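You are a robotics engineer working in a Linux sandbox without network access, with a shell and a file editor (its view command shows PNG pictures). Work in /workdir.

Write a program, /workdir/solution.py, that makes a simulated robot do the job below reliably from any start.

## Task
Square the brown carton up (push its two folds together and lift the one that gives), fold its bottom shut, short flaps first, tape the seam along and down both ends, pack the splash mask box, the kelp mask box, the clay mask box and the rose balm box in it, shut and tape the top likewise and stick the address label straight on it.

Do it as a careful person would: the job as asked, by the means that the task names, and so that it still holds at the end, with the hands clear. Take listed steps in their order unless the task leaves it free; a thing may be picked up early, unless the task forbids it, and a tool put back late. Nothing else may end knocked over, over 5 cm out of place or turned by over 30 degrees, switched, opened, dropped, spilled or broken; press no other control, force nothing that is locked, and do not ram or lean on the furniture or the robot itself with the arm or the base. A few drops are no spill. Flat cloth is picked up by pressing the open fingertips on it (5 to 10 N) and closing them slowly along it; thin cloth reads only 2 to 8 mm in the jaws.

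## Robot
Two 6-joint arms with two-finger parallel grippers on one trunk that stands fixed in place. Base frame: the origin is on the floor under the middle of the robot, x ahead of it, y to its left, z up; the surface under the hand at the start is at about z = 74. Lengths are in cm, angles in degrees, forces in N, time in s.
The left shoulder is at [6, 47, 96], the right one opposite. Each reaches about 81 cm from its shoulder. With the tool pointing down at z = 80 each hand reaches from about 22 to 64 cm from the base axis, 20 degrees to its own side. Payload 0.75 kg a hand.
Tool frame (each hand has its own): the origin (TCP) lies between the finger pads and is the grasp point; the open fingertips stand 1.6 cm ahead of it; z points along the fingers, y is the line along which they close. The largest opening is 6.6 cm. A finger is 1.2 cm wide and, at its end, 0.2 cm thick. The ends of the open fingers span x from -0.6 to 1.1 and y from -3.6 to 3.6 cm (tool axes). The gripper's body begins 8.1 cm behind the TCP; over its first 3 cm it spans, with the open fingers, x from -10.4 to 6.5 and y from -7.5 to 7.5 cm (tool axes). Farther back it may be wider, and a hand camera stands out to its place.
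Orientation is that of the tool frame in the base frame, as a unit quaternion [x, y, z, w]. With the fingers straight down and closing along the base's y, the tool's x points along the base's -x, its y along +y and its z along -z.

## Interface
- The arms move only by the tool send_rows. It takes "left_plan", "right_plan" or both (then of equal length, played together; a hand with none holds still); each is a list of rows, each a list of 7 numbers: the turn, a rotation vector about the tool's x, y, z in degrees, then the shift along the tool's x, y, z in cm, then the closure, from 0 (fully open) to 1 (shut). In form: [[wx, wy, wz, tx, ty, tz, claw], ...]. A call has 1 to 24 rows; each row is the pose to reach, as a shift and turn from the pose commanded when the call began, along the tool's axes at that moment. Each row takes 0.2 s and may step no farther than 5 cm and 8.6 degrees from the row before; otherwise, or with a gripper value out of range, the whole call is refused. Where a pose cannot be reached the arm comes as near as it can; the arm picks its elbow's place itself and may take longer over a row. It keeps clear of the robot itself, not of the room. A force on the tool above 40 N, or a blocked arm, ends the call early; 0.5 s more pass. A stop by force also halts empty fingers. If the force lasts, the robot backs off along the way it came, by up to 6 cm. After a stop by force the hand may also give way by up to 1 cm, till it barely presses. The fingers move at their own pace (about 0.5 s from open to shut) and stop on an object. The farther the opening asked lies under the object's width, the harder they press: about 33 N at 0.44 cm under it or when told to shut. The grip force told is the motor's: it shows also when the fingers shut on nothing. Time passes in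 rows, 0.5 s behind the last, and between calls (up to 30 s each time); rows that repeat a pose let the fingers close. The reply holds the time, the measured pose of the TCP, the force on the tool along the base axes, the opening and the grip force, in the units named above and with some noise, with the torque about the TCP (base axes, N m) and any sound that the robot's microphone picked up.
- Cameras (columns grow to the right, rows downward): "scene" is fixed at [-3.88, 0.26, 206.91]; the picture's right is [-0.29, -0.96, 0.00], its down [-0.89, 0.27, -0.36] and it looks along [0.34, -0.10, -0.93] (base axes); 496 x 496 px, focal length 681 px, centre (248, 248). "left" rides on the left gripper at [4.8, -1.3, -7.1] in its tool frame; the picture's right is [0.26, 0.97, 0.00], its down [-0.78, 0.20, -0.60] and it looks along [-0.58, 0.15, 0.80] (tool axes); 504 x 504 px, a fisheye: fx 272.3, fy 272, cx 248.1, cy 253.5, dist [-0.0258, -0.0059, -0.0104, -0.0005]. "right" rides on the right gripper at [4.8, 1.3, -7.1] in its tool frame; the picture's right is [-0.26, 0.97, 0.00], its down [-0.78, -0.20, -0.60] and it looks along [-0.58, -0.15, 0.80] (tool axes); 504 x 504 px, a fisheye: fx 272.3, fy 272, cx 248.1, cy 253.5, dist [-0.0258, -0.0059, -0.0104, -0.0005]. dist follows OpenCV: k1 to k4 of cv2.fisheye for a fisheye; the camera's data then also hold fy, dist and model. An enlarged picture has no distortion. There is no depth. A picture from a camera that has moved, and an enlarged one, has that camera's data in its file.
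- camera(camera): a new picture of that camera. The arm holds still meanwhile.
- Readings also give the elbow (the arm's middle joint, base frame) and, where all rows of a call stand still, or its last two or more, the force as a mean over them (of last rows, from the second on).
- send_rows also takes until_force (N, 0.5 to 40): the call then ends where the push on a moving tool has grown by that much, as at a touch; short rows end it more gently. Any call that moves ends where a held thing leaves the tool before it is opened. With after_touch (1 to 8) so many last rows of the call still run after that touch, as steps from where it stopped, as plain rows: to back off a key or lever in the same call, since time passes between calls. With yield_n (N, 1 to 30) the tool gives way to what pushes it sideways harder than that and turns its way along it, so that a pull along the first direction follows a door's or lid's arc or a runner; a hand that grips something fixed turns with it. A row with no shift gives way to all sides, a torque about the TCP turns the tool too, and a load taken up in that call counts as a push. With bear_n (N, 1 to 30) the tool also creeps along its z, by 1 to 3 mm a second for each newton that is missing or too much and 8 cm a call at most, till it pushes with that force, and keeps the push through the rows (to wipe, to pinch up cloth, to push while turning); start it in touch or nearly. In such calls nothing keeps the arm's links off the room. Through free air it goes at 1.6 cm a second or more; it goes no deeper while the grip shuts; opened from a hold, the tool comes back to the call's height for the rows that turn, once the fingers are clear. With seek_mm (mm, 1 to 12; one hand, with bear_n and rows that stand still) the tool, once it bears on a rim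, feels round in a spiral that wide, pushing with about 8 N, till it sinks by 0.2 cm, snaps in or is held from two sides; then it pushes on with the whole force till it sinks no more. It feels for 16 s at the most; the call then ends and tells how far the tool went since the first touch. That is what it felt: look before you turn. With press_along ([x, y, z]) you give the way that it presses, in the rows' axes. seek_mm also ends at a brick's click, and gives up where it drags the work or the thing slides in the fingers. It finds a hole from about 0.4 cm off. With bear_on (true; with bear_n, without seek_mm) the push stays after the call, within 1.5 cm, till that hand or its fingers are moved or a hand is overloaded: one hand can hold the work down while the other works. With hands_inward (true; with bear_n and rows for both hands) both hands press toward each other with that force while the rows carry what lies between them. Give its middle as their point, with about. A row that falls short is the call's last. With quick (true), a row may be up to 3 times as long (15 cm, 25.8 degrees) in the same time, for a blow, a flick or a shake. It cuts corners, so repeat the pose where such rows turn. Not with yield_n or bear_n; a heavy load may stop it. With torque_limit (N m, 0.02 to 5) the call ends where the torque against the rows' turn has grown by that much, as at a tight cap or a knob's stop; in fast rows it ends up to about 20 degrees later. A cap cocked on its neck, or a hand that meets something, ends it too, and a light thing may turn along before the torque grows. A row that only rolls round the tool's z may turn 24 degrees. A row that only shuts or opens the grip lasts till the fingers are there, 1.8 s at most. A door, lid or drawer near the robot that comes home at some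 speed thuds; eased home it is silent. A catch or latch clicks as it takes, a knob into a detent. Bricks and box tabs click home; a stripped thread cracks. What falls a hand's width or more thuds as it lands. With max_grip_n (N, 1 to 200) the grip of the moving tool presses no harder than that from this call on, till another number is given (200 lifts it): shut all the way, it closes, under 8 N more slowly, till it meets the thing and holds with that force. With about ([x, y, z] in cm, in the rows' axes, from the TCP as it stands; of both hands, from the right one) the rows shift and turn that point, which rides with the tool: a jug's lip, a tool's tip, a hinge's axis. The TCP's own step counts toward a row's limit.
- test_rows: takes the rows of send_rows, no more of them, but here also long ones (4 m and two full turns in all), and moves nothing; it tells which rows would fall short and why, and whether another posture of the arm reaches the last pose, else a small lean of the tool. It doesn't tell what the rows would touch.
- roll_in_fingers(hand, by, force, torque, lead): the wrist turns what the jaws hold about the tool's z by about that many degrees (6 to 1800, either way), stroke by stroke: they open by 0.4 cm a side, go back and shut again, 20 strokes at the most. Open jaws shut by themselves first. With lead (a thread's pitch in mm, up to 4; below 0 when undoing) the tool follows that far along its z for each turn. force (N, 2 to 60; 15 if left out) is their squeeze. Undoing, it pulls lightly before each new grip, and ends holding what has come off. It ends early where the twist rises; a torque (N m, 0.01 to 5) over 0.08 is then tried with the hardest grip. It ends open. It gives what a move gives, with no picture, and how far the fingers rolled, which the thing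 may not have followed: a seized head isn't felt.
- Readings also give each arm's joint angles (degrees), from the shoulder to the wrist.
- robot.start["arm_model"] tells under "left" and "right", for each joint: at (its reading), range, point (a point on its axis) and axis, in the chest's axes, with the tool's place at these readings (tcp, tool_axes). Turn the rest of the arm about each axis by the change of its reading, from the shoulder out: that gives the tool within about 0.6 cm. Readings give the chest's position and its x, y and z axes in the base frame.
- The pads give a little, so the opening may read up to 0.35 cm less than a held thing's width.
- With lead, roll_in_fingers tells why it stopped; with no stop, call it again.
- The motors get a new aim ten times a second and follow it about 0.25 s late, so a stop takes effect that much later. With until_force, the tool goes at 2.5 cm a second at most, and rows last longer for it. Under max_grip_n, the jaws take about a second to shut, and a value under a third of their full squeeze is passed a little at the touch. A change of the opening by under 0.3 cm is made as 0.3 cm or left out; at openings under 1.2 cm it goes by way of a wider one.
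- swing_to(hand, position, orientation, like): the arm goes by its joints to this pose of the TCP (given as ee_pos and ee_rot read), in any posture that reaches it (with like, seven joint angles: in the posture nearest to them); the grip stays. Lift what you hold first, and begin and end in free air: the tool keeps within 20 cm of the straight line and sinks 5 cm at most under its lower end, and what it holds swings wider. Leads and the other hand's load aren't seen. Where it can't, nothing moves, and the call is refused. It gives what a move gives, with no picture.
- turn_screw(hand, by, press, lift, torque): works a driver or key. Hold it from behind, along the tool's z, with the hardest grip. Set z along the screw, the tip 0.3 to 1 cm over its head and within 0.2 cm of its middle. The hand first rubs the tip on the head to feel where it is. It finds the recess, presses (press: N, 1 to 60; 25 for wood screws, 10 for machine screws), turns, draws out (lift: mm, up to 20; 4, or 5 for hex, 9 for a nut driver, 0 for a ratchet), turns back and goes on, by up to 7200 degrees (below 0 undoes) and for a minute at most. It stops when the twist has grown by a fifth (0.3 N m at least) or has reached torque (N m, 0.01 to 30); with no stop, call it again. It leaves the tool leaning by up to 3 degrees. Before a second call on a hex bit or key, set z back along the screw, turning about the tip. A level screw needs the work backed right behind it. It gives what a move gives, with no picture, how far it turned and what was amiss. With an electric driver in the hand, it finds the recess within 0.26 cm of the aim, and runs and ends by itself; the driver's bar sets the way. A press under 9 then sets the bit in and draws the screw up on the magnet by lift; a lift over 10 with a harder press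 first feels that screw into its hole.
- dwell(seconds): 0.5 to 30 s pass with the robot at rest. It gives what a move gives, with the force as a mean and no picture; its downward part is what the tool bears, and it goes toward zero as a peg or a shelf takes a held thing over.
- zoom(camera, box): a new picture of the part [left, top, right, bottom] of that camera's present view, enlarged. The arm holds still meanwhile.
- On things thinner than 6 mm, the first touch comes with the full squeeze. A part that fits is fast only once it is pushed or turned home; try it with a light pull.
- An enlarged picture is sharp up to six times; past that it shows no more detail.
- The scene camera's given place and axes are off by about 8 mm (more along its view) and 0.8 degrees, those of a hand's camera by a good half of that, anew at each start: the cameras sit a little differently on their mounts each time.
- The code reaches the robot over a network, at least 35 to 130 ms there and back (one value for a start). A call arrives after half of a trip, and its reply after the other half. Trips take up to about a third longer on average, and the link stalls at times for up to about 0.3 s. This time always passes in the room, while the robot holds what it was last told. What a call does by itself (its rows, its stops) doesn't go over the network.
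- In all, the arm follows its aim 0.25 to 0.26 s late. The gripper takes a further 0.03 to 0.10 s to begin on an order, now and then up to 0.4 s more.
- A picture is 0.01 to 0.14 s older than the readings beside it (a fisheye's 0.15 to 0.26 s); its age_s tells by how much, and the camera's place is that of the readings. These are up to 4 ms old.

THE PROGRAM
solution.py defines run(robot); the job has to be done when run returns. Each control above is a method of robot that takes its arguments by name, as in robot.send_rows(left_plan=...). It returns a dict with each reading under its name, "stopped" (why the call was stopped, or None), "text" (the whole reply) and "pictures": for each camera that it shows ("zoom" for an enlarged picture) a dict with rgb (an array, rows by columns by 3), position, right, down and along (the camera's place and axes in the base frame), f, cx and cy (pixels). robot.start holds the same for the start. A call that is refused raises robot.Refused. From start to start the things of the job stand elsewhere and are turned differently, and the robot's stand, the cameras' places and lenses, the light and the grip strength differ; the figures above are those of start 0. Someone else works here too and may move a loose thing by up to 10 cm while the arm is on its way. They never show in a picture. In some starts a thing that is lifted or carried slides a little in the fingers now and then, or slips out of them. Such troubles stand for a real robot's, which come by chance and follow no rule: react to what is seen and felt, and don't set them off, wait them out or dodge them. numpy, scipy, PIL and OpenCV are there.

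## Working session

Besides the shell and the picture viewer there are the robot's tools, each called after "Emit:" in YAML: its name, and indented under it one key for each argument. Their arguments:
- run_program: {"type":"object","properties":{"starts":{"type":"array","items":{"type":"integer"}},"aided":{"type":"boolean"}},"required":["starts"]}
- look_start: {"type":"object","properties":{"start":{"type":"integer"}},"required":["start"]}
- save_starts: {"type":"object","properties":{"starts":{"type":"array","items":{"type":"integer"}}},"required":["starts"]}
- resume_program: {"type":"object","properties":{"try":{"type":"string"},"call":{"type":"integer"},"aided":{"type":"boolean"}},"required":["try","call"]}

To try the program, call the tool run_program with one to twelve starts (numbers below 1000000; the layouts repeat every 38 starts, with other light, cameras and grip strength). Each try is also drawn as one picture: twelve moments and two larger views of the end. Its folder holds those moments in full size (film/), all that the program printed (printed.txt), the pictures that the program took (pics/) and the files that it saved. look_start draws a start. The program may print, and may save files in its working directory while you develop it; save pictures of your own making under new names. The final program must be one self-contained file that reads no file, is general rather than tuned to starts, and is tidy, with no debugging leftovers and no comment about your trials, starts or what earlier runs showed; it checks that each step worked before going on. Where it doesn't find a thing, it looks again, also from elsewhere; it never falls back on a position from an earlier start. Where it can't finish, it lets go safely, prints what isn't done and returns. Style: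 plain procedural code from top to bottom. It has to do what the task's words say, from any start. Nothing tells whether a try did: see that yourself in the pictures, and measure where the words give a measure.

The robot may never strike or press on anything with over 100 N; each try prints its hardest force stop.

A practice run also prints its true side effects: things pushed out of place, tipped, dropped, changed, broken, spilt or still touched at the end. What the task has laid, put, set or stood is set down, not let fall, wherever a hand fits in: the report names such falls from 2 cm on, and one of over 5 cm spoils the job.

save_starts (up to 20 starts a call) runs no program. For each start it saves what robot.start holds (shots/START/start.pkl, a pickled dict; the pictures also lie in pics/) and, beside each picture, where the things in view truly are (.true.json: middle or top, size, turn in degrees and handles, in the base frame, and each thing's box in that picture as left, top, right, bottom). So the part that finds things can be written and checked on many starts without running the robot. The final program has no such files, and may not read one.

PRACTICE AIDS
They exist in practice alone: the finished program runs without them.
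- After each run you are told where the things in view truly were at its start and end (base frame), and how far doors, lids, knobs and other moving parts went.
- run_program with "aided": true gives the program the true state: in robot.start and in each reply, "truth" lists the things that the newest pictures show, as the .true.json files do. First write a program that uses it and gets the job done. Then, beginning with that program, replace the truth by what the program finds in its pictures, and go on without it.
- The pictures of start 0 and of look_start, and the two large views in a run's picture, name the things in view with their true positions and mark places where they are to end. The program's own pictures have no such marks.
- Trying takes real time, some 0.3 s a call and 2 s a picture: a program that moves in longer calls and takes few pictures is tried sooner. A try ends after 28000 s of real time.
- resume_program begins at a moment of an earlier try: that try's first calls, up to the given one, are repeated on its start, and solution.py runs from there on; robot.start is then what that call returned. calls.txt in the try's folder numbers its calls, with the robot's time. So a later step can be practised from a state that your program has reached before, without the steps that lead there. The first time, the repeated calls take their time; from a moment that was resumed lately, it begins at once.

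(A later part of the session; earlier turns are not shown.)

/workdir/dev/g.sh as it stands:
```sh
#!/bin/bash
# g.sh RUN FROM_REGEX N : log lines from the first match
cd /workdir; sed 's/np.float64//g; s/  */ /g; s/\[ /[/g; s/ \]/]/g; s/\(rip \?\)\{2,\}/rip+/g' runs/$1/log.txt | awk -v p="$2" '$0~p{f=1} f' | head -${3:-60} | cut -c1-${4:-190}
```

Emit:
run_program:
  starts: [13,36,3]
  aided: true

```text
start 13: the program crashed; ended at 338 s after 189 calls; force stops 0; side effects: order splash was dropped, not set down; splash mask box was let fall 6 cm into its place; picture: runs/101_start13/film.png
truly, at the start (base frame, cm): brown carton middle [40.9, -7.4, 74.2], turned -69.0 degrees; splash mask box middle [46.3, 12.3, 76.3], turned 5.0 degrees; brown carton inside top [36.3, -9.2, 81.8], turned -69.0 degrees; kelp mask box middle [62.3, 18.1, 75.8], turned -155.0 degrees; clay mask box middle [45.4, 27.3, 76.3], turned 112.0 degrees; rose balm box middle [35.5, 22.3, 75.6], turned -65.0 degrees; address label middle [57.1, 31.0, 81.5], turned -79.0 degrees; brown carton left bottom flap middle [31.2, -7.4, 74.8], turned to 0.0 degrees (shut 90.0, open 0.0); brown carton front bottom flap middle [32.1, -10.9, 74.2], turned to 0.0 degrees (shut 90.0, open 0.0); brown carton left wall middle [39.6, -4.2, 74.8], turned to 2.0 degrees (shut 90.0, open 0.0); brown carton back bottom flap middle [37.6, -24.8, 75.1], turned to 0.0 degrees (shut 90.0, open 0.0); brown carton back wall middle [46.3, -21.4, 75.1], turned to 178.0 degrees (shut 90.0, open 0.0); brown carton left top flap middle [48.0, -0.9, 74.8], turned to 0.0 degrees (shut 90.0, open 0.0); brown carton front top flap middle [49.6, -4.0, 74.2], turned to 0.0 degrees (shut 90.0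, open 0.0); brown carton back top flap middle [55.1, -18.0, 75.1], turned to 0.0 degrees (shut 90.0, open 0.0); label feeder middle [59.7, 31.5, 77.7], turned -79.0 degrees
truly, at the end (base frame, cm): brown carton middle [40.9, -7.4, 74.2], turned -69.0 degrees; splash mask box middle [43.4, 25.9, 80.9], turned 98.0 degrees; brown carton inside top [36.3, -9.2, 81.8], turned -69.0 degrees; kelp mask box middle [62.3, 18.1, 75.8], turned -155.0 degrees; clay mask box middle [45.4, 27.5, 76.3], turned 113.0 degrees; rose balm box middle [35.5, 22.3, 75.6], turned -65.0 degrees; address label middle [57.1, 31.0, 81.5], turned -79.0 degrees; brown carton left wall middle [39.6, -4.2, 74.8], turned to 2.0 degrees (shut 90.0, open 0.0); brown carton left bottom flap middle [31.2, -7.4, 74.8], turned to 0.0 degrees (shut 90.0, open 0.0); brown carton back bottom flap middle [37.6, -24.8, 75.1], turned to 0.0 degrees (shut 90.0, open 0.0); brown carton front bottom flap middle [32.1, -10.9, 74.2], turned to 0.0 degrees (shut 90.0, open 0.0); brown carton left top flap middle [48.0, -0.9, 74.8], turned to 0.0 degrees (shut 90.0, open 0.0); brown carton front top flap middle [49.6, -4.0, 74.2], turned to 0.0 degrees (shut 90.0, open 0.0); brown carton back wall middle [46.3, -21.4, 75.1], turned to 178.0 degrees (shut 90.0, open 0.0); brown carton back top flap middle [55.1, -18.0, 75.1], turned to 0.0 degrees (shut 90.0, open 0.0); red tape gun middle [54.5, -45.3, 76.9], turned 8.0 degrees
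truly, parts that move: brown carton left bottom flap turns from 90 (shut) to 0 (open) degrees: 0 at the start, 0 to 0 on the way, 0 at the end; brown carton front bottom flap turns from 90 (shut) to 0 (open) degrees: 0 at the start, 0 to 0 on the way, 0 at the end; brown carton left wall turns from 90 (shut) to 0 (open) degrees: 2 at the start, 2 to 2 on the way, 2 at the end; brown carton back bottom flap turns from 90 (shut) to 0 (open) degrees: 0 at the start, 0 to 0 on the way, 0 at the end; brown carton back wall turns from 90 (shut) to 0 (open) degrees: 178 at the start, 178 to 178 on the way, 178 at the end; brown carton left top flap turns from 90 (shut) to 0 (open) degrees: 0 at the start, 0 to 0 on the way, 0 at the end; brown carton front top flap turns from 90 (shut) to 0 (open) degrees: 0 at the start, 0 to 0 on the way, 0 at the end; brown carton back top flap turns from 90 (shut) to 0 (open) degrees: 0 at the start, 0 to 0 on the way, 0 at the end
SAVED s0 192.6
SAVED s1 198.2
Trouble: the splash mask box is not to be seen.
Traceback (most recent call last):
  File "solution.py", line 2305, in run
    try: finish(0)
         ~~~~~~^^^
  File "solution.py", line 2192, in finish
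    if not attempt(step):
           ~~~~~~~^^^^^^
  File "solution.py", line 2172, in attempt
    step()
    ~~~~^^
  File "solution.py", line 2129, in square_carton
    S.stuck = make_room(dragging_needs(here, x)[1], squaring_needs(x)[1] + S.later)
              ~~~~~~~~~^^^^^^^^^^^^^^^^^^^^^^^^^^^^^^^^^^^^^^^^^^^^^^^^^^^^^^^^^^^^
  File "solution.py", line 2098, in make_room
    in_way = [name for name in loose if gap_between(S.parts[name], needed) < 0.5]
                                                    ~~~~~~~^^^^^^
KeyError: 'splash mask box'

start 36: the program ran to its end; ended at 789 s after 659 calls; force stops 0; side effects: none; picture: runs/101_start36/film.png
truly, at the start (base frame, cm): splash mask box middle [38.5, -7.4, 76.3], turned 166.0 degrees; brown carton inside top [41.2, -23.3, 81.8], turned -90.0 degrees; kelp mask box middle [45.1, 17.4, 75.8], turned -108.0 degrees; clay mask box middle [45.5, 2.0, 76.3], turned 40.0 degrees; rose balm box middle [33.8, 15.5, 75.6], turned -60.0 degrees; address label middle [57.7, 7.8, 81.5], turned -90.0 degrees; small pink bowl middle [38.2, 31.7, 75.8], turned -90.0 degrees; brown carton left bottom flap middle [37.2, -19.7, 74.8], turned to 0.0 degrees (shut 90.0, open 0.0); brown carton front bottom flap middle [36.8, -23.3, 74.2], turned to 0.0 degrees (shut 90.0, open 0.0); brown carton left wall middle [46.2, -19.7, 74.8], turned to 2.0 degrees (shut 90.0, open 0.0); label feeder middle [60.3, 7.7, 77.7], turned -90.0 degrees; pink massage stone middle [48.2, 36.8, 78.5], turned -90.0 degrees; brown carton back bottom flap middle [36.8, -38.2, 75.1], turned to 0.0 degrees (shut 90.0, open 0.0); kelp oil vial middle [34.7, 39.2, 76.8], turned -90.0 degrees; white clay brush middle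 [54.5, 36.7, 81.0], turned -90.0 degrees; brown carton left top flap middle [55.2, -19.7, 74.8], turned to 0.0 degrees (shut 90.0, open 0.0)
truly, at the end (base frame, cm): brown carton middle [41.4, -17.9, 74.2], turned -82.0 degrees; splash mask box middle [62.8, 24.8, 76.3], turned 180.0 degrees; brown carton inside top [36.4, -18.6, 81.8], turned -82.0 degrees; kelp mask box middle [44.3, 23.2, 75.8], turned 180.0 degrees; clay mask box middle [30.1, -58.9, 76.3], turned 149.0 degrees; rose balm box middle [31.0, 21.9, 75.6], turned 90.0 degrees; address label middle [57.7, 7.8, 81.5], turned -90.0 degrees; brown carton left wall middle [40.9, -14.4, 75.0], turned to 3.4 degrees (shut 90.0, open 0.0); brown carton right wall middle [43.8, -36.3, 74.6], turned to 3.4 degrees (shut 90.0, open 0.0); brown carton left bottom flap middle [32.0, -15.6, 75.0], turned to 0.0 degrees (shut 90.0, open 0.0); brown carton left top flap middle [49.8, -13.2, 75.0], turned to 0.0 degrees (shut 90.0, open 0.0); brown carton back wall middle [43.4, -32.8, 75.5], turned to 176.6 degrees (shut 90.0, open 0.0); brown carton right bottom flap middle [34.9, -37.5, 74.6], turned to 0.1 degrees (shut 90.0, open 0.0); brown carton front bottom flap middle [32.1, -19.2, 74.2], turned to 0.2 degrees (shut 90.0, open 0.0); brown carton back bottom flap middle [34.1, -34.0, 75.5], turned to 0.1 degrees (shut 90.0, open 0.0); brown carton back top flap middle [52.7, -31.5, 75.5], turned to 0.1 degrees (shut 90.0, open 0.0)
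truly, parts that move: brown carton left bottom flap turns from 90 (shut) to 0 (open) degrees: 0 at the start, 0 to 0 on the way, 0 at the end; brown carton front bottom flap turns from 90 (shut) to 0 (open) degrees: 0 at the start, 0 to 0.2 on the way, 0.2 at the end; brown carton left wall turns from 90 (shut) to 0 (open) degrees: 2 at the start, 2 to 17 on the way, 3.4 at the end; brown carton back bottom flap turns from 90 (shut) to 0 (open) degrees: 0 at the start, 0 to 0.1 on the way, 0.1 at the end; brown carton left top flap turns from 90 (shut) to 0 (open) degrees: 0 at the start, 0 to 0 on the way, 0 at the end; brown carton back wall turns from 90 (shut) to 0 (open) degrees: 178 at the start, 163 to 178 on the way, 176.6 at the end; brown carton front top flap turns from 90 (shut) to 0 (open) degrees: 0 at the start, 0 to 0.2 on the way, 0.1 at the end; brown carton back top flap turns from 90 (shut) to 0 (open) degrees: 0 at the start, 0 to 0.1 on the way, 0.1 at the end
SAVED s0 195.9
SAVED s1 202.1

start 3: the program ran to its end; ended at 765 s after 649 calls; force stops 0; side effects: none; picture: runs/101_start3/film.png
truly, at the start (base frame, cm): brown carton middle [41.1, -11.6, 74.2], turned -101.0 degrees; splash mask box middle [33.8, 8.7, 76.3], turned 11.0 degrees; brown carton inside top [36.3, -10.7, 81.8], turned -101.0 degrees; kelp mask box middle [62.7, 6.4, 75.8], turned 107.0 degrees; clay mask box middle [34.8, 29.1, 76.3], turned -79.0 degrees; rose balm box middle [32.0, 18.6, 75.6], turned 73.0 degrees; address label middle [48.6, 27.0, 81.5], turned -90.0 degrees; brown carton left bottom flap middle [33.0, -6.4, 74.8], turned to 0.0 degrees (shut 90.0, open 0.0); brown carton front bottom flap middle [31.9, -9.8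, 74.2], turned to 0.0 degrees (shut 90.0, open 0.0); brown carton left wall middle [41.8, -8.2, 74.8], turned to 2.0 degrees (shut 90.0, open 0.0); brown carton back bottom flap middle [29.1, -24.5, 75.1], turned to 0.0 degrees (shut 90.0, open 0.0); brown carton back wall middle [38.3, -26.3, 75.1], turned to 178.0 degrees (shut 90.0, open 0.0); brown carton left top flap middle [50.6, -9.9, 74.8], turned to 0.0 degrees (shut 90.0, open 0.0); brown carton front top flap middle [50.3, -13.4, 74.2], turned to 0.0 degrees (shut 90.0, open 0.0); brown carton back top flap middle [47.5, -28.1, 75.1], turned to 0.0 degrees (shut 90.0, open 0.0); label feeder middle [51.2, 27.0, 77.7], turned -90.0 degrees
truly, at the end (base frame, cm): brown carton middle [38.3, -3.9, 74.2], turned -94.0 degrees; splash mask box middle [25.9, 28.1, 76.3], turned 91.0 degrees; brown carton inside top [33.3, -3.6, 81.8], turned -94.0 degrees; kelp mask box middle [56.8, 12.9, 75.8], turned 179.0 degrees; clay mask box middle [34.8, 29.1, 76.3], turned -79.0 degrees; rose balm box middle [27.5, 15.1, 75.6], turned 90.0 degrees; address label middle [48.6, 27.1, 81.5], turned -90.0 degrees; brown carton left wall middle [38.5, -0.4, 74.9], turned to 2.2 degrees (shut 90.0, open 0.0); brown carton right wall middle [37.1, -22.4, 74.5], turned to 2.2 degrees (shut 90.0, open 0.0); brown carton left top flap middle [47.5, -1.0, 74.9], turned to 0.0 degrees (shut 90.0, open 0.0); brown carton left bottom flap middle [29.5, 0.2, 74.9], turned to 0.0 degrees (shut 90.0, open 0.0); brown carton back wall middle [37.3, -18.9, 75.1], turned to 177.8 degrees (shut 90.0, open 0.0); brown carton right bottom flap middle [28.1, -21.8, 74.5], turned to -0.0 degrees (shut 90.0, open 0.0); brown carton front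 top flap middle [47.7, -4.5, 74.2], turned to 0.1 degrees (shut 90.0, open 0.0); brown carton front bottom flap middle [28.9, -3.3, 74.2], turned to 0.1 degrees (shut 90.0, open 0.0); brown carton back top flap middle [46.7, -19.5, 75.1], turned to 0.1 degrees (shut 90.0, open 0.0)
truly, parts that move: brown carton left bottom flap turns from 90 (shut) to 0 (open) degrees: 0 at the start, 0 to 0 on the way, 0 at the end; brown carton front bottom flap turns from 90 (shut) to 0 (open) degrees: 0 at the start, 0 to 0.1 on the way, 0.1 at the end; brown carton left wall turns from 90 (shut) to 0 (open) degrees: 2 at the start, 2 to 15.4 on the way, 2.2 at the end; brown carton back bottom flap turns from 90 (shut) to 0 (open) degrees: 0 at the start, 0 to 0.1 on the way, 0.1 at the end; brown carton back wall turns from 90 (shut) to 0 (open) degrees: 178 at the start, 164.6 to 178 on the way, 177.8 at the end; brown carton left top flap turns from 90 (shut) to 0 (open) degrees: 0 at the start, 0 to 0 on the way, 0 at the end; brown carton front top flap turns from 90 (shut) to 0 (open) degrees: 0 at the start, 0 to 0.1 on the way, 0.1 at the end; brown carton back top flap turns from 90 (shut) to 0 (open) degrees: 0 at the start, 0 to 0.1 on the way, 0.1 at the end
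SAVED s0 194.2
SAVED s1 201.0
```

```bash
cd /workdir; for r in 36 3; do grep -E "^T |!" runs/101_start$r/log.txt | cut -c1-150; echo; done; dev/g.sh 101_start13 "== 2" 14 190;  dev/g.sh 101_start36 "== 2" 30 150 | grep -E "shift|LOST|find"; dev/g.sh 100_start36 "== 2" 30 150 | grep -E "^shift"|head -3
```

```text
T L(66,0.05,0) R(64,0.1,0) d5,2 F10: o2/t0 out-0.4,-0.5 dz-0.0,0.1 2:o2/t1 7:o2/t3 14:o2/t5 3.0cm/2.2d 2.6cm/3.2d
T L(66,0.05,0) R(64,0.1,0) d5,2 F13: o2/t0 out-0.5,-0.4 dz0.0,0.2 2:o2/t0 7:o5/t1 14:o14/t0 3.8cm/3.0d 3.2cm/3.8d
T L(78,0.05,0) R(76,0.3,0) d5,0 F10: o2/t0 out-0.5,-0.3 dz-0.0,0.2 2:o2/t0 7:o4/t1 14:o4/t3 3.0cm/2.2d 2.6cm/3.5d
T L(78,0.05,0) R(76,0.3,0) d5,0 F13: o2/t0 out-0.6,-0.2 dz-0.1,-0.0 2:o2/t0 7:o2/t3 14:o2/t5 4.2cm/3.3d 3.1cm/4.1d
T L(72,0.05,1) R(72,0.4,1) d4,0 F10: o2/t0 out-0.6,0.1 dz0.7,0.2 2:o2/t0 7:o2/t3 OVERl 1.9cm/1.3d 1.3cm/1.4d
T L(72,0.05,1) R(72,0.4,1) d4,0 F13: o2/t0 out-0.2,-0.2 dz-0.0,-0.1 2:o2/t0 7:o2/t2 14:o2/t5 4.2cm/3.3d 3.3cm/4.2d
T L(72,0.05,1) R(64,0.4,1) d4,0 F13: o2/t0 out-0.2,-0.3 dz-0.0,0.0 2:o2/t0 7:o2/t2 14:o2/t5 4.2cm/3.2d 3.4cm/4.2d
T L(66,0.05,0) R(64,0.4,0) d5,0 F13: o2/t0 out-0.3,-0.5 dz-0.0,0.5 2:o2/t0 4:o2/t0 OVERlr 0.8cm/0.5d 0.4cm/0.5d
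T L(66,0.12,0) R(64,0.4,0) d0,0 F16: o2/t0 out-0.6,-0.3 dz-0.1,0.5 2:o4/t0 7:o9/t0 14:o16/t0 4.7cm/3.3d 4.1cm/5.0d
T L(66,0.05,0) R(64,0.1,0) d5,2 F16: o2/t0 out-0.3,-0.5 dz-0.0,0.3 2:o2/t0 7:o7/t0 14:o14/t0 4.3cm/3.4d 4.0cm/4.9d
T L(78,0.05,0) R(76,0.3,0) d5,0 F16: o2/t0 out-0.7,-0.1 dz0.0,0.1 2:o3/t0 7:o9/t0 14:o16/t0 4.7cm/3.7d 4.0cm/5.0d
T L(72,0.05,1) R(72,0.4,1) d4,0 F16: o2/t0 out-0.2,-0.1 dz-0.0,0.3 2:o3/t0 7:o8/t0 14:o15/t0 4.4cm/3.3d 4.0cm/4.9d
T L(72,0.05,1) R(64,0.1,0) d4,2 F16: o2/t0 out-0.4,-0.3 dz-0.0,0.4 2:o5/t0 7:o9/t0 14:o16/t0 4.2cm/3.0d 4.1cm/5.0d
T L(66,0.05,0) R(64,0.1,0) d7,2 F19: o3/t0 out-0.3,-0.6 dz-0.1,0.2 2:o5/t0 7:o10/t0 14:o17/t0 4.8cm/3.9d 4.8cm/5.8d
T L(72,0.05,1) R(72,0.4,1) d4,0 F19: o3/t0 out-0.2,-0.1 dz-0.0,0.5 2:o5/t0 7:o10/t0 14:o16/t0 4.9cm/3.7d 4.8cm/5.9d

T L(66,0.05,0) R(64,0.1,0) d5,2 F10: o2/t0 out0.3,-1.1 dz0.0,-0.1 2:o2/t0 7:o3/t1 14:o6/t3 3.6cm/3.1d 1.6cm/2.1d
T L(66,0.05,0) R(64,0.1,0) d5,2 F13: o2/t0 out0.4,0.0 dz0.0,-0.0 2:o2/t0 7:o2/t2 14:o7/t3 3.3cm/2.9d 1.6cm/2.7d
T L(78,0.05,0) R(76,0.3,0) d5,0 F10: o2/t0 out0.1,-0.9 dz-0.0,-0.1 2:o2/t0 7:o2/t2 14:o2/t5 3.5cm/3.0d 2.0cm/2.4d
T L(78,0.05,0) R(76,0.3,0) d5,0 F13: o2/t0 out-0.0,-0.2 dz-0.0,-0.2 2:o2/t0 7:o2/t2 14:o2/t5 4.1cm/3.5d 2.4cm/3.3d
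T L(72,0.05,1) R(72,0.4,1) d4,0 F10: o2/t0 out0.2,-0.7 dz-0.0,-0.1 2:o2/t0 7:o2/t2 14:o2/t5 3.5cm/3.0d 2.0cm/2.6d
T L(72,0.05,1) R(72,0.4,1) d4,0 F13: o2/t0 out0.2,-0.7 dz-0.0,0.1 2:o2/t0 7:o2/t2 14:o2/t5 4.3cm/3.8d 2.4cm/3.0d
T L(72,0.05,1) R(64,0.4,1) d4,0 F13: o2/t0 out-0.2,-0.4 dz-0.0,-0.0 2:o2/t0 7:o2/t2 14:o2/t5 4.2cm/3.7d 2.3cm/3.2d
T L(66,0.05,0) R(64,0.4,0) d5,0 F13: o2/t0 out-0.2,-0.8 dz-0.0,0.0 2:o2/t0 7:o6/t1 14:o15/t0 3.8cm/3.6d 2.1cm/2.8d
T L(66,0.12,0) R(64,0.4,0) d0,0 F16: o2/t0 out-0.3,-0.7 dz-0.0,-0.2 2:o2/t0 7:o7/t0 14:o15/t0 4.9cm/4.4d 2.5cm/3.6d
T L(66,0.05,0) R(64,0.1,0) d5,2 F16: o2/t0 out-0.0,-0.2 dz0.0,-0.1 2:o2/t0 7:o6/t1 14:o13/t0 4.0cm/3.9d 2.2cm/2.7d
T L(78,0.05,0) R(76,0.3,0) d5,0 F16: o2/t0 out-0.1,-0.8 dz0.0,0.0 2:o3/t0 7:o8/t0 14:o15/t0 4.8cm/4.5d 2.8cm/3.8d
T L(72,0.05,1) R(72,0.4,1) d4,0 F16: o2/t0 out0.2,-0.8 dz-0.0,0.1 2:o2/t0 7:o7/t0 14:o15/t0 4.8cm/4.5d 2.7cm/3.3d
T L(72,0.05,1) R(64,0.1,0) d4,2 F16: o2/t0 out0.1,-0.9 dz-0.0,-0.0 2:o2/t0 7:o7/t0 14:o14/t0 4.7cm/4.3d 2.5cm/3.6d
T L(66,0.05,0) R(64,0.1,0) d7,2 F19: o2/t0 out0.1,-0.8 dz0.0,0.0 2:o2/t0 7:o8/t0 14:o15/t0 4.5cm/4.5d 3.0cm/4.4d
T L(72,0.05,1) R(72,0.4,1) d4,0 F19: o2/t0 out0.2,-0.7 dz-0.0,-0.1 2:o2/t0 7:o8/t0 14:o15/t0 5.0cm/4.8d 3.2cm/4.1d

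== 2 square the carton up 198.2 cpu 58
squaring room -10.0
squaring spot [41.47 -7.33 -68.71] [45.62 0. -68.71]
shift splash mask box left [46.67 12.43 4.79] [35.62 36.76 180.] lasting
confirm 210.1 splash True [46.63 12.23 4.65] d [-0.04 -0.2 -0.14] 0.59
 ! 221.9 {'stopped': 'stopped in row 20 (left hand): the held thing left the tool; the commanded pose is now the measured one'}
LOST t223.5 l tip[42.65 27.91 86.68] lag[0.05 -0.03 0.01] r[-0. 0.2 -0.] push[0. 0. 0.] F[-1.5 0.4 1.1] w0.0 q[27. 17. 103. 1. 57. -42.] 
find splash mask box None 0.00
find splash mask box None 0.00
TROUBLE the splash mask box is not to be seen 304.0
see 337.1 [41.22 -7.45 -68.78] corner 2.2 [0. 0. 0. 0.] 0.52
 true 337.1 C[40.9, -7.4, 74.2]y-69t0 kw=178 lw=2
squaring room -10.0
squaring spot [41.22 -7.45 -68.78] [45.62 0. -68.78]
shift splash mask box left [38.46 -7.39 166.74] [62.18 24.77 180.] lasting
shift kelp mask box left [44.88 17.56 73.01] [44.18 23.27 0.] lasting
shift clay mask box right [45.42 2.15 130.83] [30.68 -59.23 240.] lasting
shift rose balm box left [33.58 15.59 120.63] [30.68 21.77 270.] lasting
shift splash mask box left [38.45 -7.39 166.68] [62.18 24.78 180.] lasting
shift splash mask box left [38.47 -7.3 166.85] [62.18 24.78 180.] lasting
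shift kelp mask box left [44.87 17.55 73.04] [44.18 23.28 0.] lasting
```

```bash
cd /workdir; dev/g.sh 100_start13 "733.4" 34 175 | grep -v "^confirm\|squaring room"; dev/g.sh 100_start36 "== 2" 9 175 | tail -6
```

```text
2 t733.4 l tip[41.9 7.81 74.42] lag[-0.14 -0.11 0.1] r[-0.2 0.1 0.2] push[7.1 -16.5 0.] F[-4.5 13.4 -1.8] w0.0 q[44. 40. 95. 22. 25. -42.] 
 t733.4 r tip[57.05 -26.7 75.72] lag[-0.38 -0.37 -0.79] r[1. -0.6 -0.3] push[-7.1 16.5 -0.2] F[6.4 -16.7 0.9] w0.0 q[12. 57. 58. 28. 72. -112.] 
 733.4 C[45.9, -2.7, 74.2]y-67t0 kw=174 lw=6 rw=6
14 t737.6 l tip[41.88 7.91 74.41] lag[-0.11 -0.21 0.11] r[-0.1 0.2 0.3] push[5.5 -12.8 0.] F[-4.2 11.1 0.] w0.0 q[44. 40. 95. 22. 25. -41.] 
 t737.6 r tip[56.27 -26.46 78.14] lag[0.23 -0.22 -0.12] r[1.3 0.7 -0.7] push[-5.5 12.8 -1.3] F[7.9 -13.1 -0.5] w0.0 q[12. 53. 60. 28. 74. -110.] 
 737.6 C[45.8, -2.6, 74.2]y-67t0 kw=165 lw=15 rw=15
86 t745.5 l tip[41.59 7.68 74.71] lag[0.17 0.02 0.07] r[0.1 0.3 -0.6] push[1.4 -3.2 0.] F[-1.7 1.7 -0.7] w0.0 q[40. 39. 110. 119. 22. -140.] 
 t745.5 r tip[50.96 -13.94 89.4] lag[0.26 -0.41 -0.13] r[0.1 -0.1 0.2] push[-1.4 3.2 -2.] F[-0.1 -2.3 1.2] w0.0 q[27. 43. 56. 26. 80. -91.] 
 745.5 C[45.5, -2.9, 74.5]y-66t2 kw=91 lw=89 rw=89
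 t752.9 r tip[46.87 -4.23 84.47] lag[-0.15 0.35 0.67] r[-1.7 -0.4 -0.2] push[0. 0. -4.] F[-3.7 -2.9 -0.3] w0.0 q[38. 51. 51. 25. 74. -81.] 
 752.9 C[41.7, 10.9, 74.2]y-76t0 kw=154 lw=26 rw=26
see 789.3 [42.09 10.86 -75.55] corner 27.1 [0. 0. 0. 0.] 0.50
 true 789.3 C[41.7, 10.9, 74.2]y-76t0 kw=154 lw=26 rw=26
shift splash mask box left [35.73 37.02 179.23] [37.11 39.79 180.] lasting
shift rose balm box left [31.16 27.89 -0.13] [29.61 26.29 270.] lasting
level [-0.08 -0.07] out [-0.5 -0.5]
86 t910.3 l tip[39. 21.59 74.65] lag[0.31 0.32 0.13] r[-0.3 0.6 -0.4] push[0.9 -3.4 0.] F[0.6 1. -0.5] w0.0 q[19. 33. 128. 102. 38. -152.] 
 t910.3 r tip[44.76 -0.71 89.33] lag[0.43 -0.58 -0.16] r[0.1 -0.1 0.6] push[-0.9 3.4 -2.] F[-3.5 -4.9 2.3] w0.0 q[42. 46. 51. 24. 72. -68.] 
 910.3 C[41.5, 10.6, 74.5]y-74t2 kw=89 lw=91 rw=91
 t917.8 r tip[42.56 9.39 83.94] lag[-0.16 0.36 1.09] r[-1.7 -0. 0.4] push[0. 0. -4.] F[-4. -5.3 -0.1] w0.0 q[51. 64. 26. 21. 69. -56.] 
 917.8 C[39.9, 14.8, 74.2]y-78t0 kw=146 lw=34 rw=34
see 952.4 [40.34 14.67 -78.4] corner 34.6 [0. 0. 0. 0.] 0.52
 true 952.4 C[39.9, 14.8, 74.2]y-78t0 kw=146 lw=34 rw=34
TROUBLE the carton does not stay square 952.4
see 990.8 [40.34 14.72 -78.18] corner 34.0 [0. 0. 0. 0.] 0.52
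 true 990.8 C[39.9, 14.8, 74.2]y-78t0 kw=146 lw=34 rw=34
shift clay mask box left [45.83 27.34 22.3] [46.11 32.29 300.] lasting
shift splash mask box left [38.45 -7.39 166.68] [62.18 24.78 180.] lasting
confirm 210.4 splash True [38.47 -7.3 166.85] d [0.02 0.08 0.17] 0.68
missed t214.2 l tip[38.69 -7.58 76.94] lag[-0.25 0.13 -0.63] r[-0.9 -0.3 0.3] push[0. 0. 0.] F[-2. 3.9 1.3] w6.6 q[61. 59. 48. -7. 57. 52.] 
shift splash mask box left [38.47 -7.3 166.85] [62.18 24.78 180.] lasting
confirm 220.8 splash True [38.46 -7.28 166.57] d [-0.01 0.02 -0.28] 0.68
confirm 242.8 splash True [62.05 24.8 179.68] d [-0.13 0.02 -0.32] 0.74
```

```bash
cd /workdir; ls; ls dev src; wc -l src/*.py; cat dev/mk.sh; cat src/a_motion.py
```

```text
__pycache__
dev
pics
runs
shots
solution.py
src
start0
view
dev:
at.sh
ba.py
choose.py
col.py
core.py
dev.py
fitk.py
g.sh
hand.py
io2.py
kfit.py
kin.py
l.sh
last.sh
lay.py
layouts.pkl
lib.py
maps.py
mk.sh
mock.py
mocks.sh
mont.py
mont0.py
off.py
pics.py
search1.py
search2.py
src_ctx9
tape_util.py

src:
a_motion.py
b_vision.py
c_fit.py
d_things.py
e_boxes.py
f_carton.py
g_flaps.py
h_over.py
i_tape.py
j_pack.py
k_label.py
l_plan.py
  375 src/a_motion.py
  299 src/b_vision.py
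  128 src/c_fit.py
  276 src/d_things.py
  175 src/e_boxes.py
  193 src/f_carton.py
   82 src/g_flaps.py
  102 src/h_over.py
  170 src/i_tape.py
  117 src/j_pack.py
   94 src/k_label.py
  186 src/l_plan.py
 2197 total
#!/bin/bash
# usage: mk.sh < experiment
cd /workdir; cat src/*.py dev/dev.py > dev/core.py; cat dev/core.py - > solution.py; python3 -m py_compile solution.py; python3 -m pyflakes solution.py 2>/dev/null | grep -i undefined
"""Sets a flat carton up, tapes its bottom, packs four boxes, tapes its top and labels it.

Lengths are in cm, angles in degrees, forces in N. All places are true places in the base frame:
the joints' zero errors and the cameras' mounts are measured first and allowed for from then on.
"""
from itertools import compress, islice, permutations, product
from types import SimpleNamespace

import cv2
import numpy as np
from scipy.sparse import coo_matrix
from scipy.sparse.csgraph import connected_components
from scipy.linalg import block_diag
from scipy.spatial import ConvexHull
from scipy.spatial.transform import Rotation

X, Y, Z = np.eye(3)
TABLE = 74.0
SIDE = {'left': 1, 'right': -1}
HANDS = tuple(SIDE)
OTHER = {'left': 'right', 'right': 'left'}
S = SimpleNamespace()  # what the program knows at the moment


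class Failed(Exception):
    """A step that can't be finished."""


# ---------------------------------------------------------------- geometry

def vec(*values):
    return np.array(values, float)


def norm(v):
    return float(np.linalg.norm(v))


def unit(v):
    return v / np.linalg.norm(v, axis=-1, keepdims=True)


def sin(angle):
    return np.sin(np.radians(angle))


def cos(angle):
    return np.cos(np.radians(angle))


def wrap(angle, period=360):
    return (angle + period / 2) % period - period / 2


def heading(yaw):
    return vec(cos(yaw), sin(yaw), 0)


def yaw_of(v):
    return float(np.degrees(np.arctan2(v[1], v[0])))


def turn(rotvec):
    return Rotation.from_rotvec(rotvec, degrees=True).as_matrix()


def rotvec(matrix):
    return Rotation.from_matrix(matrix).as_rotvec(degrees=True)


def about_y(angle):
    c, s = cos(angle), sin(angle)
    return np.array([[c, 0, s], [0, 1, 0], [-s, 0, c]])


def about_z(angle):
    c, s = cos(angle), sin(angle)
    return np.array([[c, -s, 0], [s, c, 0], [0, 0, 1]])


def tool(along, x):
    """The tool's axes with the fingers pointing `along` and the camera's side toward `x`."""
    z = unit(along)
    y = unit(np.cross(z, x))
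    return np.column_stack([np.cross(y, z), y, z])


def jaws(along, y):
    """The tool's axes with the fingers pointing `along` and closing along `y`."""
    return tool(along, np.cross(y, along))


def by_tip(tip, axes):
    """The tool's pose that puts the middle of the fingertips at `tip`."""
    return tip - axes @ TIP, axes


def attach(frame, pose):
    return frame[0] + frame[1] @ pose[0], frame[1] @ pose[1]


def invert(pose):
    return -pose[1].T @ pose[0], pose[1].T


# ---------------------------------------------------------------- the arms

TIP = vec(0.25, 0, 1.6)
UPPER, FORE, WRIST = vec(5.95, 0, 30), 30.0, 20.0
REACH = norm(UPPER) + FORE
LIMITS = np.array([[-175, 175], [-104, 70], [2, 178], [-175, 175], [12, 126], [-175, 175]])
FRICTION = vec(0.33, 0.68, 0.52, 0.25, 0.25, 0.35)  # how far each joint trails its aim
STIFFNESS = vec(1.4, 5.4, 4.5, 0.68, 1.6, 0.4)  # N m a degree


def shoulder(hand):
    return vec(6, 47 * SIDE[hand], 96)


def chain(hand, q):
    """The tool's pose, the joints' axes and a point on each axis."""
    s, base = -SIDE[hand], shoulder(hand)
    r1 = about_z(s * q[0])
    elbow = base + r1 @ about_y(q[1]) @ UPPER
    r3 = r1 @ about_y(q[1] + q[2])
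    wrist = elbow + r3[:, 2] * FORE
    r4 = r3 @ about_z(s * q[3])
    axes = r4 @ about_y(q[4]) @ about_z(s * q[5])
    return ((wrist + axes[:, 2] * WRIST, axes),
            np.array([s * Z, r1[:, 1], r1[:, 1], s * r3[:, 2], r4[:, 1], s * axes[:, 2]]),
            np.array([base, base, elbow, wrist, wrist, wrist]))


def forward(hand, q):
    return chain(hand, q)[0]


def slack(hand, pose):
    """How much farther the arm could stretch at this pose."""
    return REACH - norm(pose[0] - WRIST * pose[1][:, 2] - shoulder(hand))


def inverse(hand, pose):
    """The joint angles, with the wrist bent the usual way; an arm that falls short is stretched."""
    s, upper = -SIDE[hand], norm(UPPER)
    w = pose[0] - WRIST * pose[1][:, 2] - shoulder(hand)
    d = min(norm(w), REACH - 0.5)
    crank = np.arctan2(UPPER[0], UPPER[2])
    q2 = np.arctan2(norm(w[:2]), w[2]) - np.arccos((upper ** 2 + d * d - FORE ** 2) / (2 * upper * d))
    q3 = np.arccos((d * d - upper ** 2 - FORE ** 2) / (2 * upper * FORE))
    m = (about_z(yaw_of(w)) @ about_y(np.degrees(q2 + q3))).T @ pose[1]
    return np.degrees([s * np.arctan2(w[1], w[0]), q2 - crank, q3 + crank, s * np.arctan2(m[1, 2], m[0, 2]),
                       np.arccos(np.clip(m[2, 2], -1, 1)), s * np.arctan2(m[2, 1], -m[2, 0])])


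def leeway(hand, poses):
    """How far the arm keeps from its limits on the way through these poses; 5 degrees count as 1 cm."""
    path = poses[:1] + [p for a, b in zip(poses, poses[1:]) for p in between(a, b, count_steps(a, b, 12, 25))]
    q = np.array([inverse(hand, pose) for pose in path])
    if np.abs(np.diff(q, axis=0)).max(initial=0) > 100:
        return -10
    return min((q - LIMITS[:, 0]).min() / 5, (LIMITS[:, 1] - q).min() / 5, *(slack(hand, pose) for pose in path))


def leaning(hand, tip, axes, spare=2.5, most=25):
    """The pose with the fingertips at `tip`, leant toward the shoulder as far as the reach asks for."""
    pivot = unit(np.cross(axes[:, 2], tip - shoulder(hand)))
    for angle in range(most + 1):
        pose = by_tip(tip, turn(angle * pivot) @ axes)
        if slack(hand, pose) > spare:
            break
    return pose


def levers(hand, q):
    """How the hand's working point shifts (m) for a radian of each joint."""
    (place, axes), joint_axes, points = chain(hand, q)
    return np.cross(joint_axes, place + axes @ S.point[hand] - points) / 100


def read_joints(hand, reply):
    return np.delete(np.array(reply[hand + '_joint angles'], float), 2)


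def read_pose(hand, reply):
    return vec(*reply[hand + '_ee_pos']), Rotation.from_quat(reply[hand + '_ee_rot']).as_matrix()


def true_pose(hand, reply, zero):
    """Where the tool is, given the joints' zero errors."""
    q = read_joints(hand, reply)
    (p, axes), (p0, axes0), (p1, axes1) = read_pose(hand, reply), forward(hand, q), forward(hand, q + zero)
    return p + p1 - p0, axes1 @ axes0.T @ axes


def joints(hand):
    return read_joints(hand, S.reply) + S.zero[hand]


def pose_of(hand):
    return true_pose(hand, S.reply, S.zero[hand])


def tip_of(hand):
    place, axes = pose_of(hand)
    return place + axes @ TIP


def lag(hand):
    """How far the hand's working point is from its aim."""
    place, axes = pose_of(hand)
    return S.aim[hand][0] - place + (S.aim[hand][1] - axes) @ S.point[hand]


def width(hand):
    return S.reply[hand + '_width']


def take(reply):
    S.reply = reply
    S.heard += reply.get('heard') or ''


def begin(robot):
    S.robot, S.reply, S.heard = robot, robot.start, ''
    S.zero = {hand: np.zeros(6) for hand in HANDS}
    S.mount = {camera: np.zeros(6) for camera in HANDS + ('scene',)}
    S.claw, S.point = {hand: 0.0 for hand in HANDS}, {hand: TIP for hand in HANDS}
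    S.load, S.hold, S.packed, S.carrying, S.home = {hand: [] for hand in HANDS}, {}, [], {}, None
    S.table, S.shape, S.spot, S.parts, S.stuck = TABLE, dict(SHAPES), {}, {}, []
    S.aim, S.order, S.lead, S.push = {}, {}, {}, {}
    for hand in HANDS:
        forget(hand)


def forget(hand):
    """Takes the hand's present pose for its aim."""
    S.aim[hand], S.order[hand] = pose_of(hand), read_pose(hand, S.reply)
    S.lead[hand], S.push[hand] = np.zeros(6), np.zeros(3)


def order_for(hand, q, lead, push):
    """The pose to command so that the soft joints come to q while the working point gives that push."""
    return forward(hand, q - S.zero[hand] + lead + levers(hand, q) @ push / STIFFNESS)


def between(a, b, n):
    swing = rotvec(b[1] @ a[1].T)
    return [(a[0] + (b[0] - a[0]) * k / n, turn(swing * k / n) @ a[1]) for k in range(1, n + 1)]


def count_steps(a, b, step, angle):
    return max(1, int(np.ceil(max(norm(b[0] - a[0]) / step, norm(rotvec(b[1] @ a[1].T)) / angle) - 1e-6)))


def send(paths, claws=None, pushes=None, **options):
    """Plays a list of poses for each hand together; pushes are eased in. False if it was stopped."""
    n = max(len(path) for path in paths.values())
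    S.claw.update(claws or {})
    rows = {hand: [] for hand in paths}
    last = {hand: (inverse(hand, S.aim[hand]), S.order[hand]) for hand in paths}
    for k in range(n):
        now = {}
        for hand, path in paths.items():
            q = inverse(hand, path[min(k, len(path) - 1)])
            S.lead[hand] = np.clip(S.lead[hand] + 3 * (q - last[hand][0]), -FRICTION, FRICTION)
            if pushes and hand in pushes:
                S.push[hand] = S.push[hand] + (pushes[hand] - S.push[hand]) / (n - k)
            now[hand] = q, order_for(hand, q, S.lead[hand], S.push[hand])
        parts = max(count_steps(last[hand][1], now[hand][1], 4.9, 8.5) for hand in paths)
        for hand in paths:
            rows[hand] += between(last[hand][1], now[hand][1], parts)
        last = now
    for first in range(0, len(next(iter(rows.values()))), 24):
        plans = {}
        for hand in paths:
            (place, axes), part = S.order[hand], rows[hand][first:first + 24]
            plans[hand + '_plan'] = [[*rotvec(axes.T @ a).tolist(), *(axes.T @ (p - place)).tolist(),
                                      float(S.claw[hand])] for p, a in part]
            S.order[hand] = part[-1]
        take(S.robot.send_rows(**plans, **options))
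        if S.reply['stopped'] or any('out of reach' in key for key in S.reply):
            for hand in HANDS:
                forget(hand)
            return False
    S.aim.update({hand: path[-1] for hand, path in paths.items()})
    return True


def move(goals, step=4.0, angle=7.0, hold=0, **options):
    """Moves the hands together on straight lines; each goal is a pose or a list of poses."""
    goals = {hand: goal if isinstance(goal, list) else [goal] for hand, goal in goals.items()}
    paths = {hand: [S.aim[hand]] for hand in goals}
    for poses in zip(*goals.values()):
        n = max(count_steps(path[-1], pose, step, angle) for path, pose in zip(paths.values(), poses))
        for path, pose in zip(paths.values(), poses):
            path += between(path[-1], pose, n)
    return send({hand: path[1:] + path[-1:] * hold for hand, path in paths.items()}, **options)


def shifted(pose, by):
    return pose[0] + by, pose[1]


def shift(hand, by, **options):
    return move({hand: shifted(S.aim[hand], by)}, **options)


def grip(hand, claw):
    send({hand: [S.aim[hand]]}, {hand: claw})


def dwell(seconds):
    take(S.robot.dwell(seconds=seconds))


def settle(*hands, within=0.15, tries=3):
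    """Takes up the lag of hands that stand in free air."""
    for _ in range(tries):
        off = [hand for hand in hands if norm(lag(hand)) > within
               or norm(rotvec(S.aim[hand][1] @ pose_of(hand)[1].T)) > 0.8]
        if not off:
            return
        for hand in off:
            q = inverse(hand, pose_of(hand))
            S.order[hand] = order_for(hand, q, S.lead[hand], S.push[hand])
            rest = inverse(hand, S.aim[hand]) - q
            S.lead[hand] = np.where(np.abs(rest) > 0.08, FRICTION * np.sign(rest), S.lead[hand])
        send({hand: [S.aim[hand]] for hand in off})


def go(goals, **options):
    """Moves through free air and ends on the spot."""
    if not move(goals, **options):
        raise Failed('a hand met something on its way')
    settle(*goals)


def needed_push(hand, most):
    """The push that would take up the hand's lag."""
    arm = levers(hand, joints(hand))
    give = 100 * arm.T @ np.diag(np.radians(1 / STIFFNESS)) @ arm
    push = S.push[hand] + 0.8 * np.linalg.solve(give + 0.08 * np.eye(3), lag(hand))
    return push * min(1, most / (norm(push) + 1e-9))


def work(goals, most, step=1.0, angle=5.0):
    """Follows lists of poses against a load, with the push that it takes but `most` at the most."""
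    for poses in zip(*goals.values()):
        if not move(dict(zip(goals, poses)), step, angle, pushes={h: needed_push(h, most) for h in goals}):
            return False
    return True


def ease(*hands):
    """Takes the push off."""
    send({hand: [S.aim[hand]] * 2 for hand in hands}, pushes={hand: np.zeros(3) for hand in hands})


def joint_path(hand, postures):
    """The poses on the way from the hand's aim through these postures, straight in the joints."""
    path, a = [], inverse(hand, S.aim[hand])
    for b in postures:
        n, part = 0, None
        while not part or any(count_steps(p, q, 4.2, 7.5) > 1 for p, q in zip(part, part[1:])):
            n += 1 + n // 4
            part = [forward(hand, a + (b - a) * k / n) for k in range(n + 1)]
        path, a = path + part[1:], b
    return path


def swing(postures):
    """Goes through free air by the joints; each hand has a list of postures."""
    if not send({hand: joint_path(hand, own) for hand, own in postures.items()}):
        raise Failed('a hand met something on its way')
```

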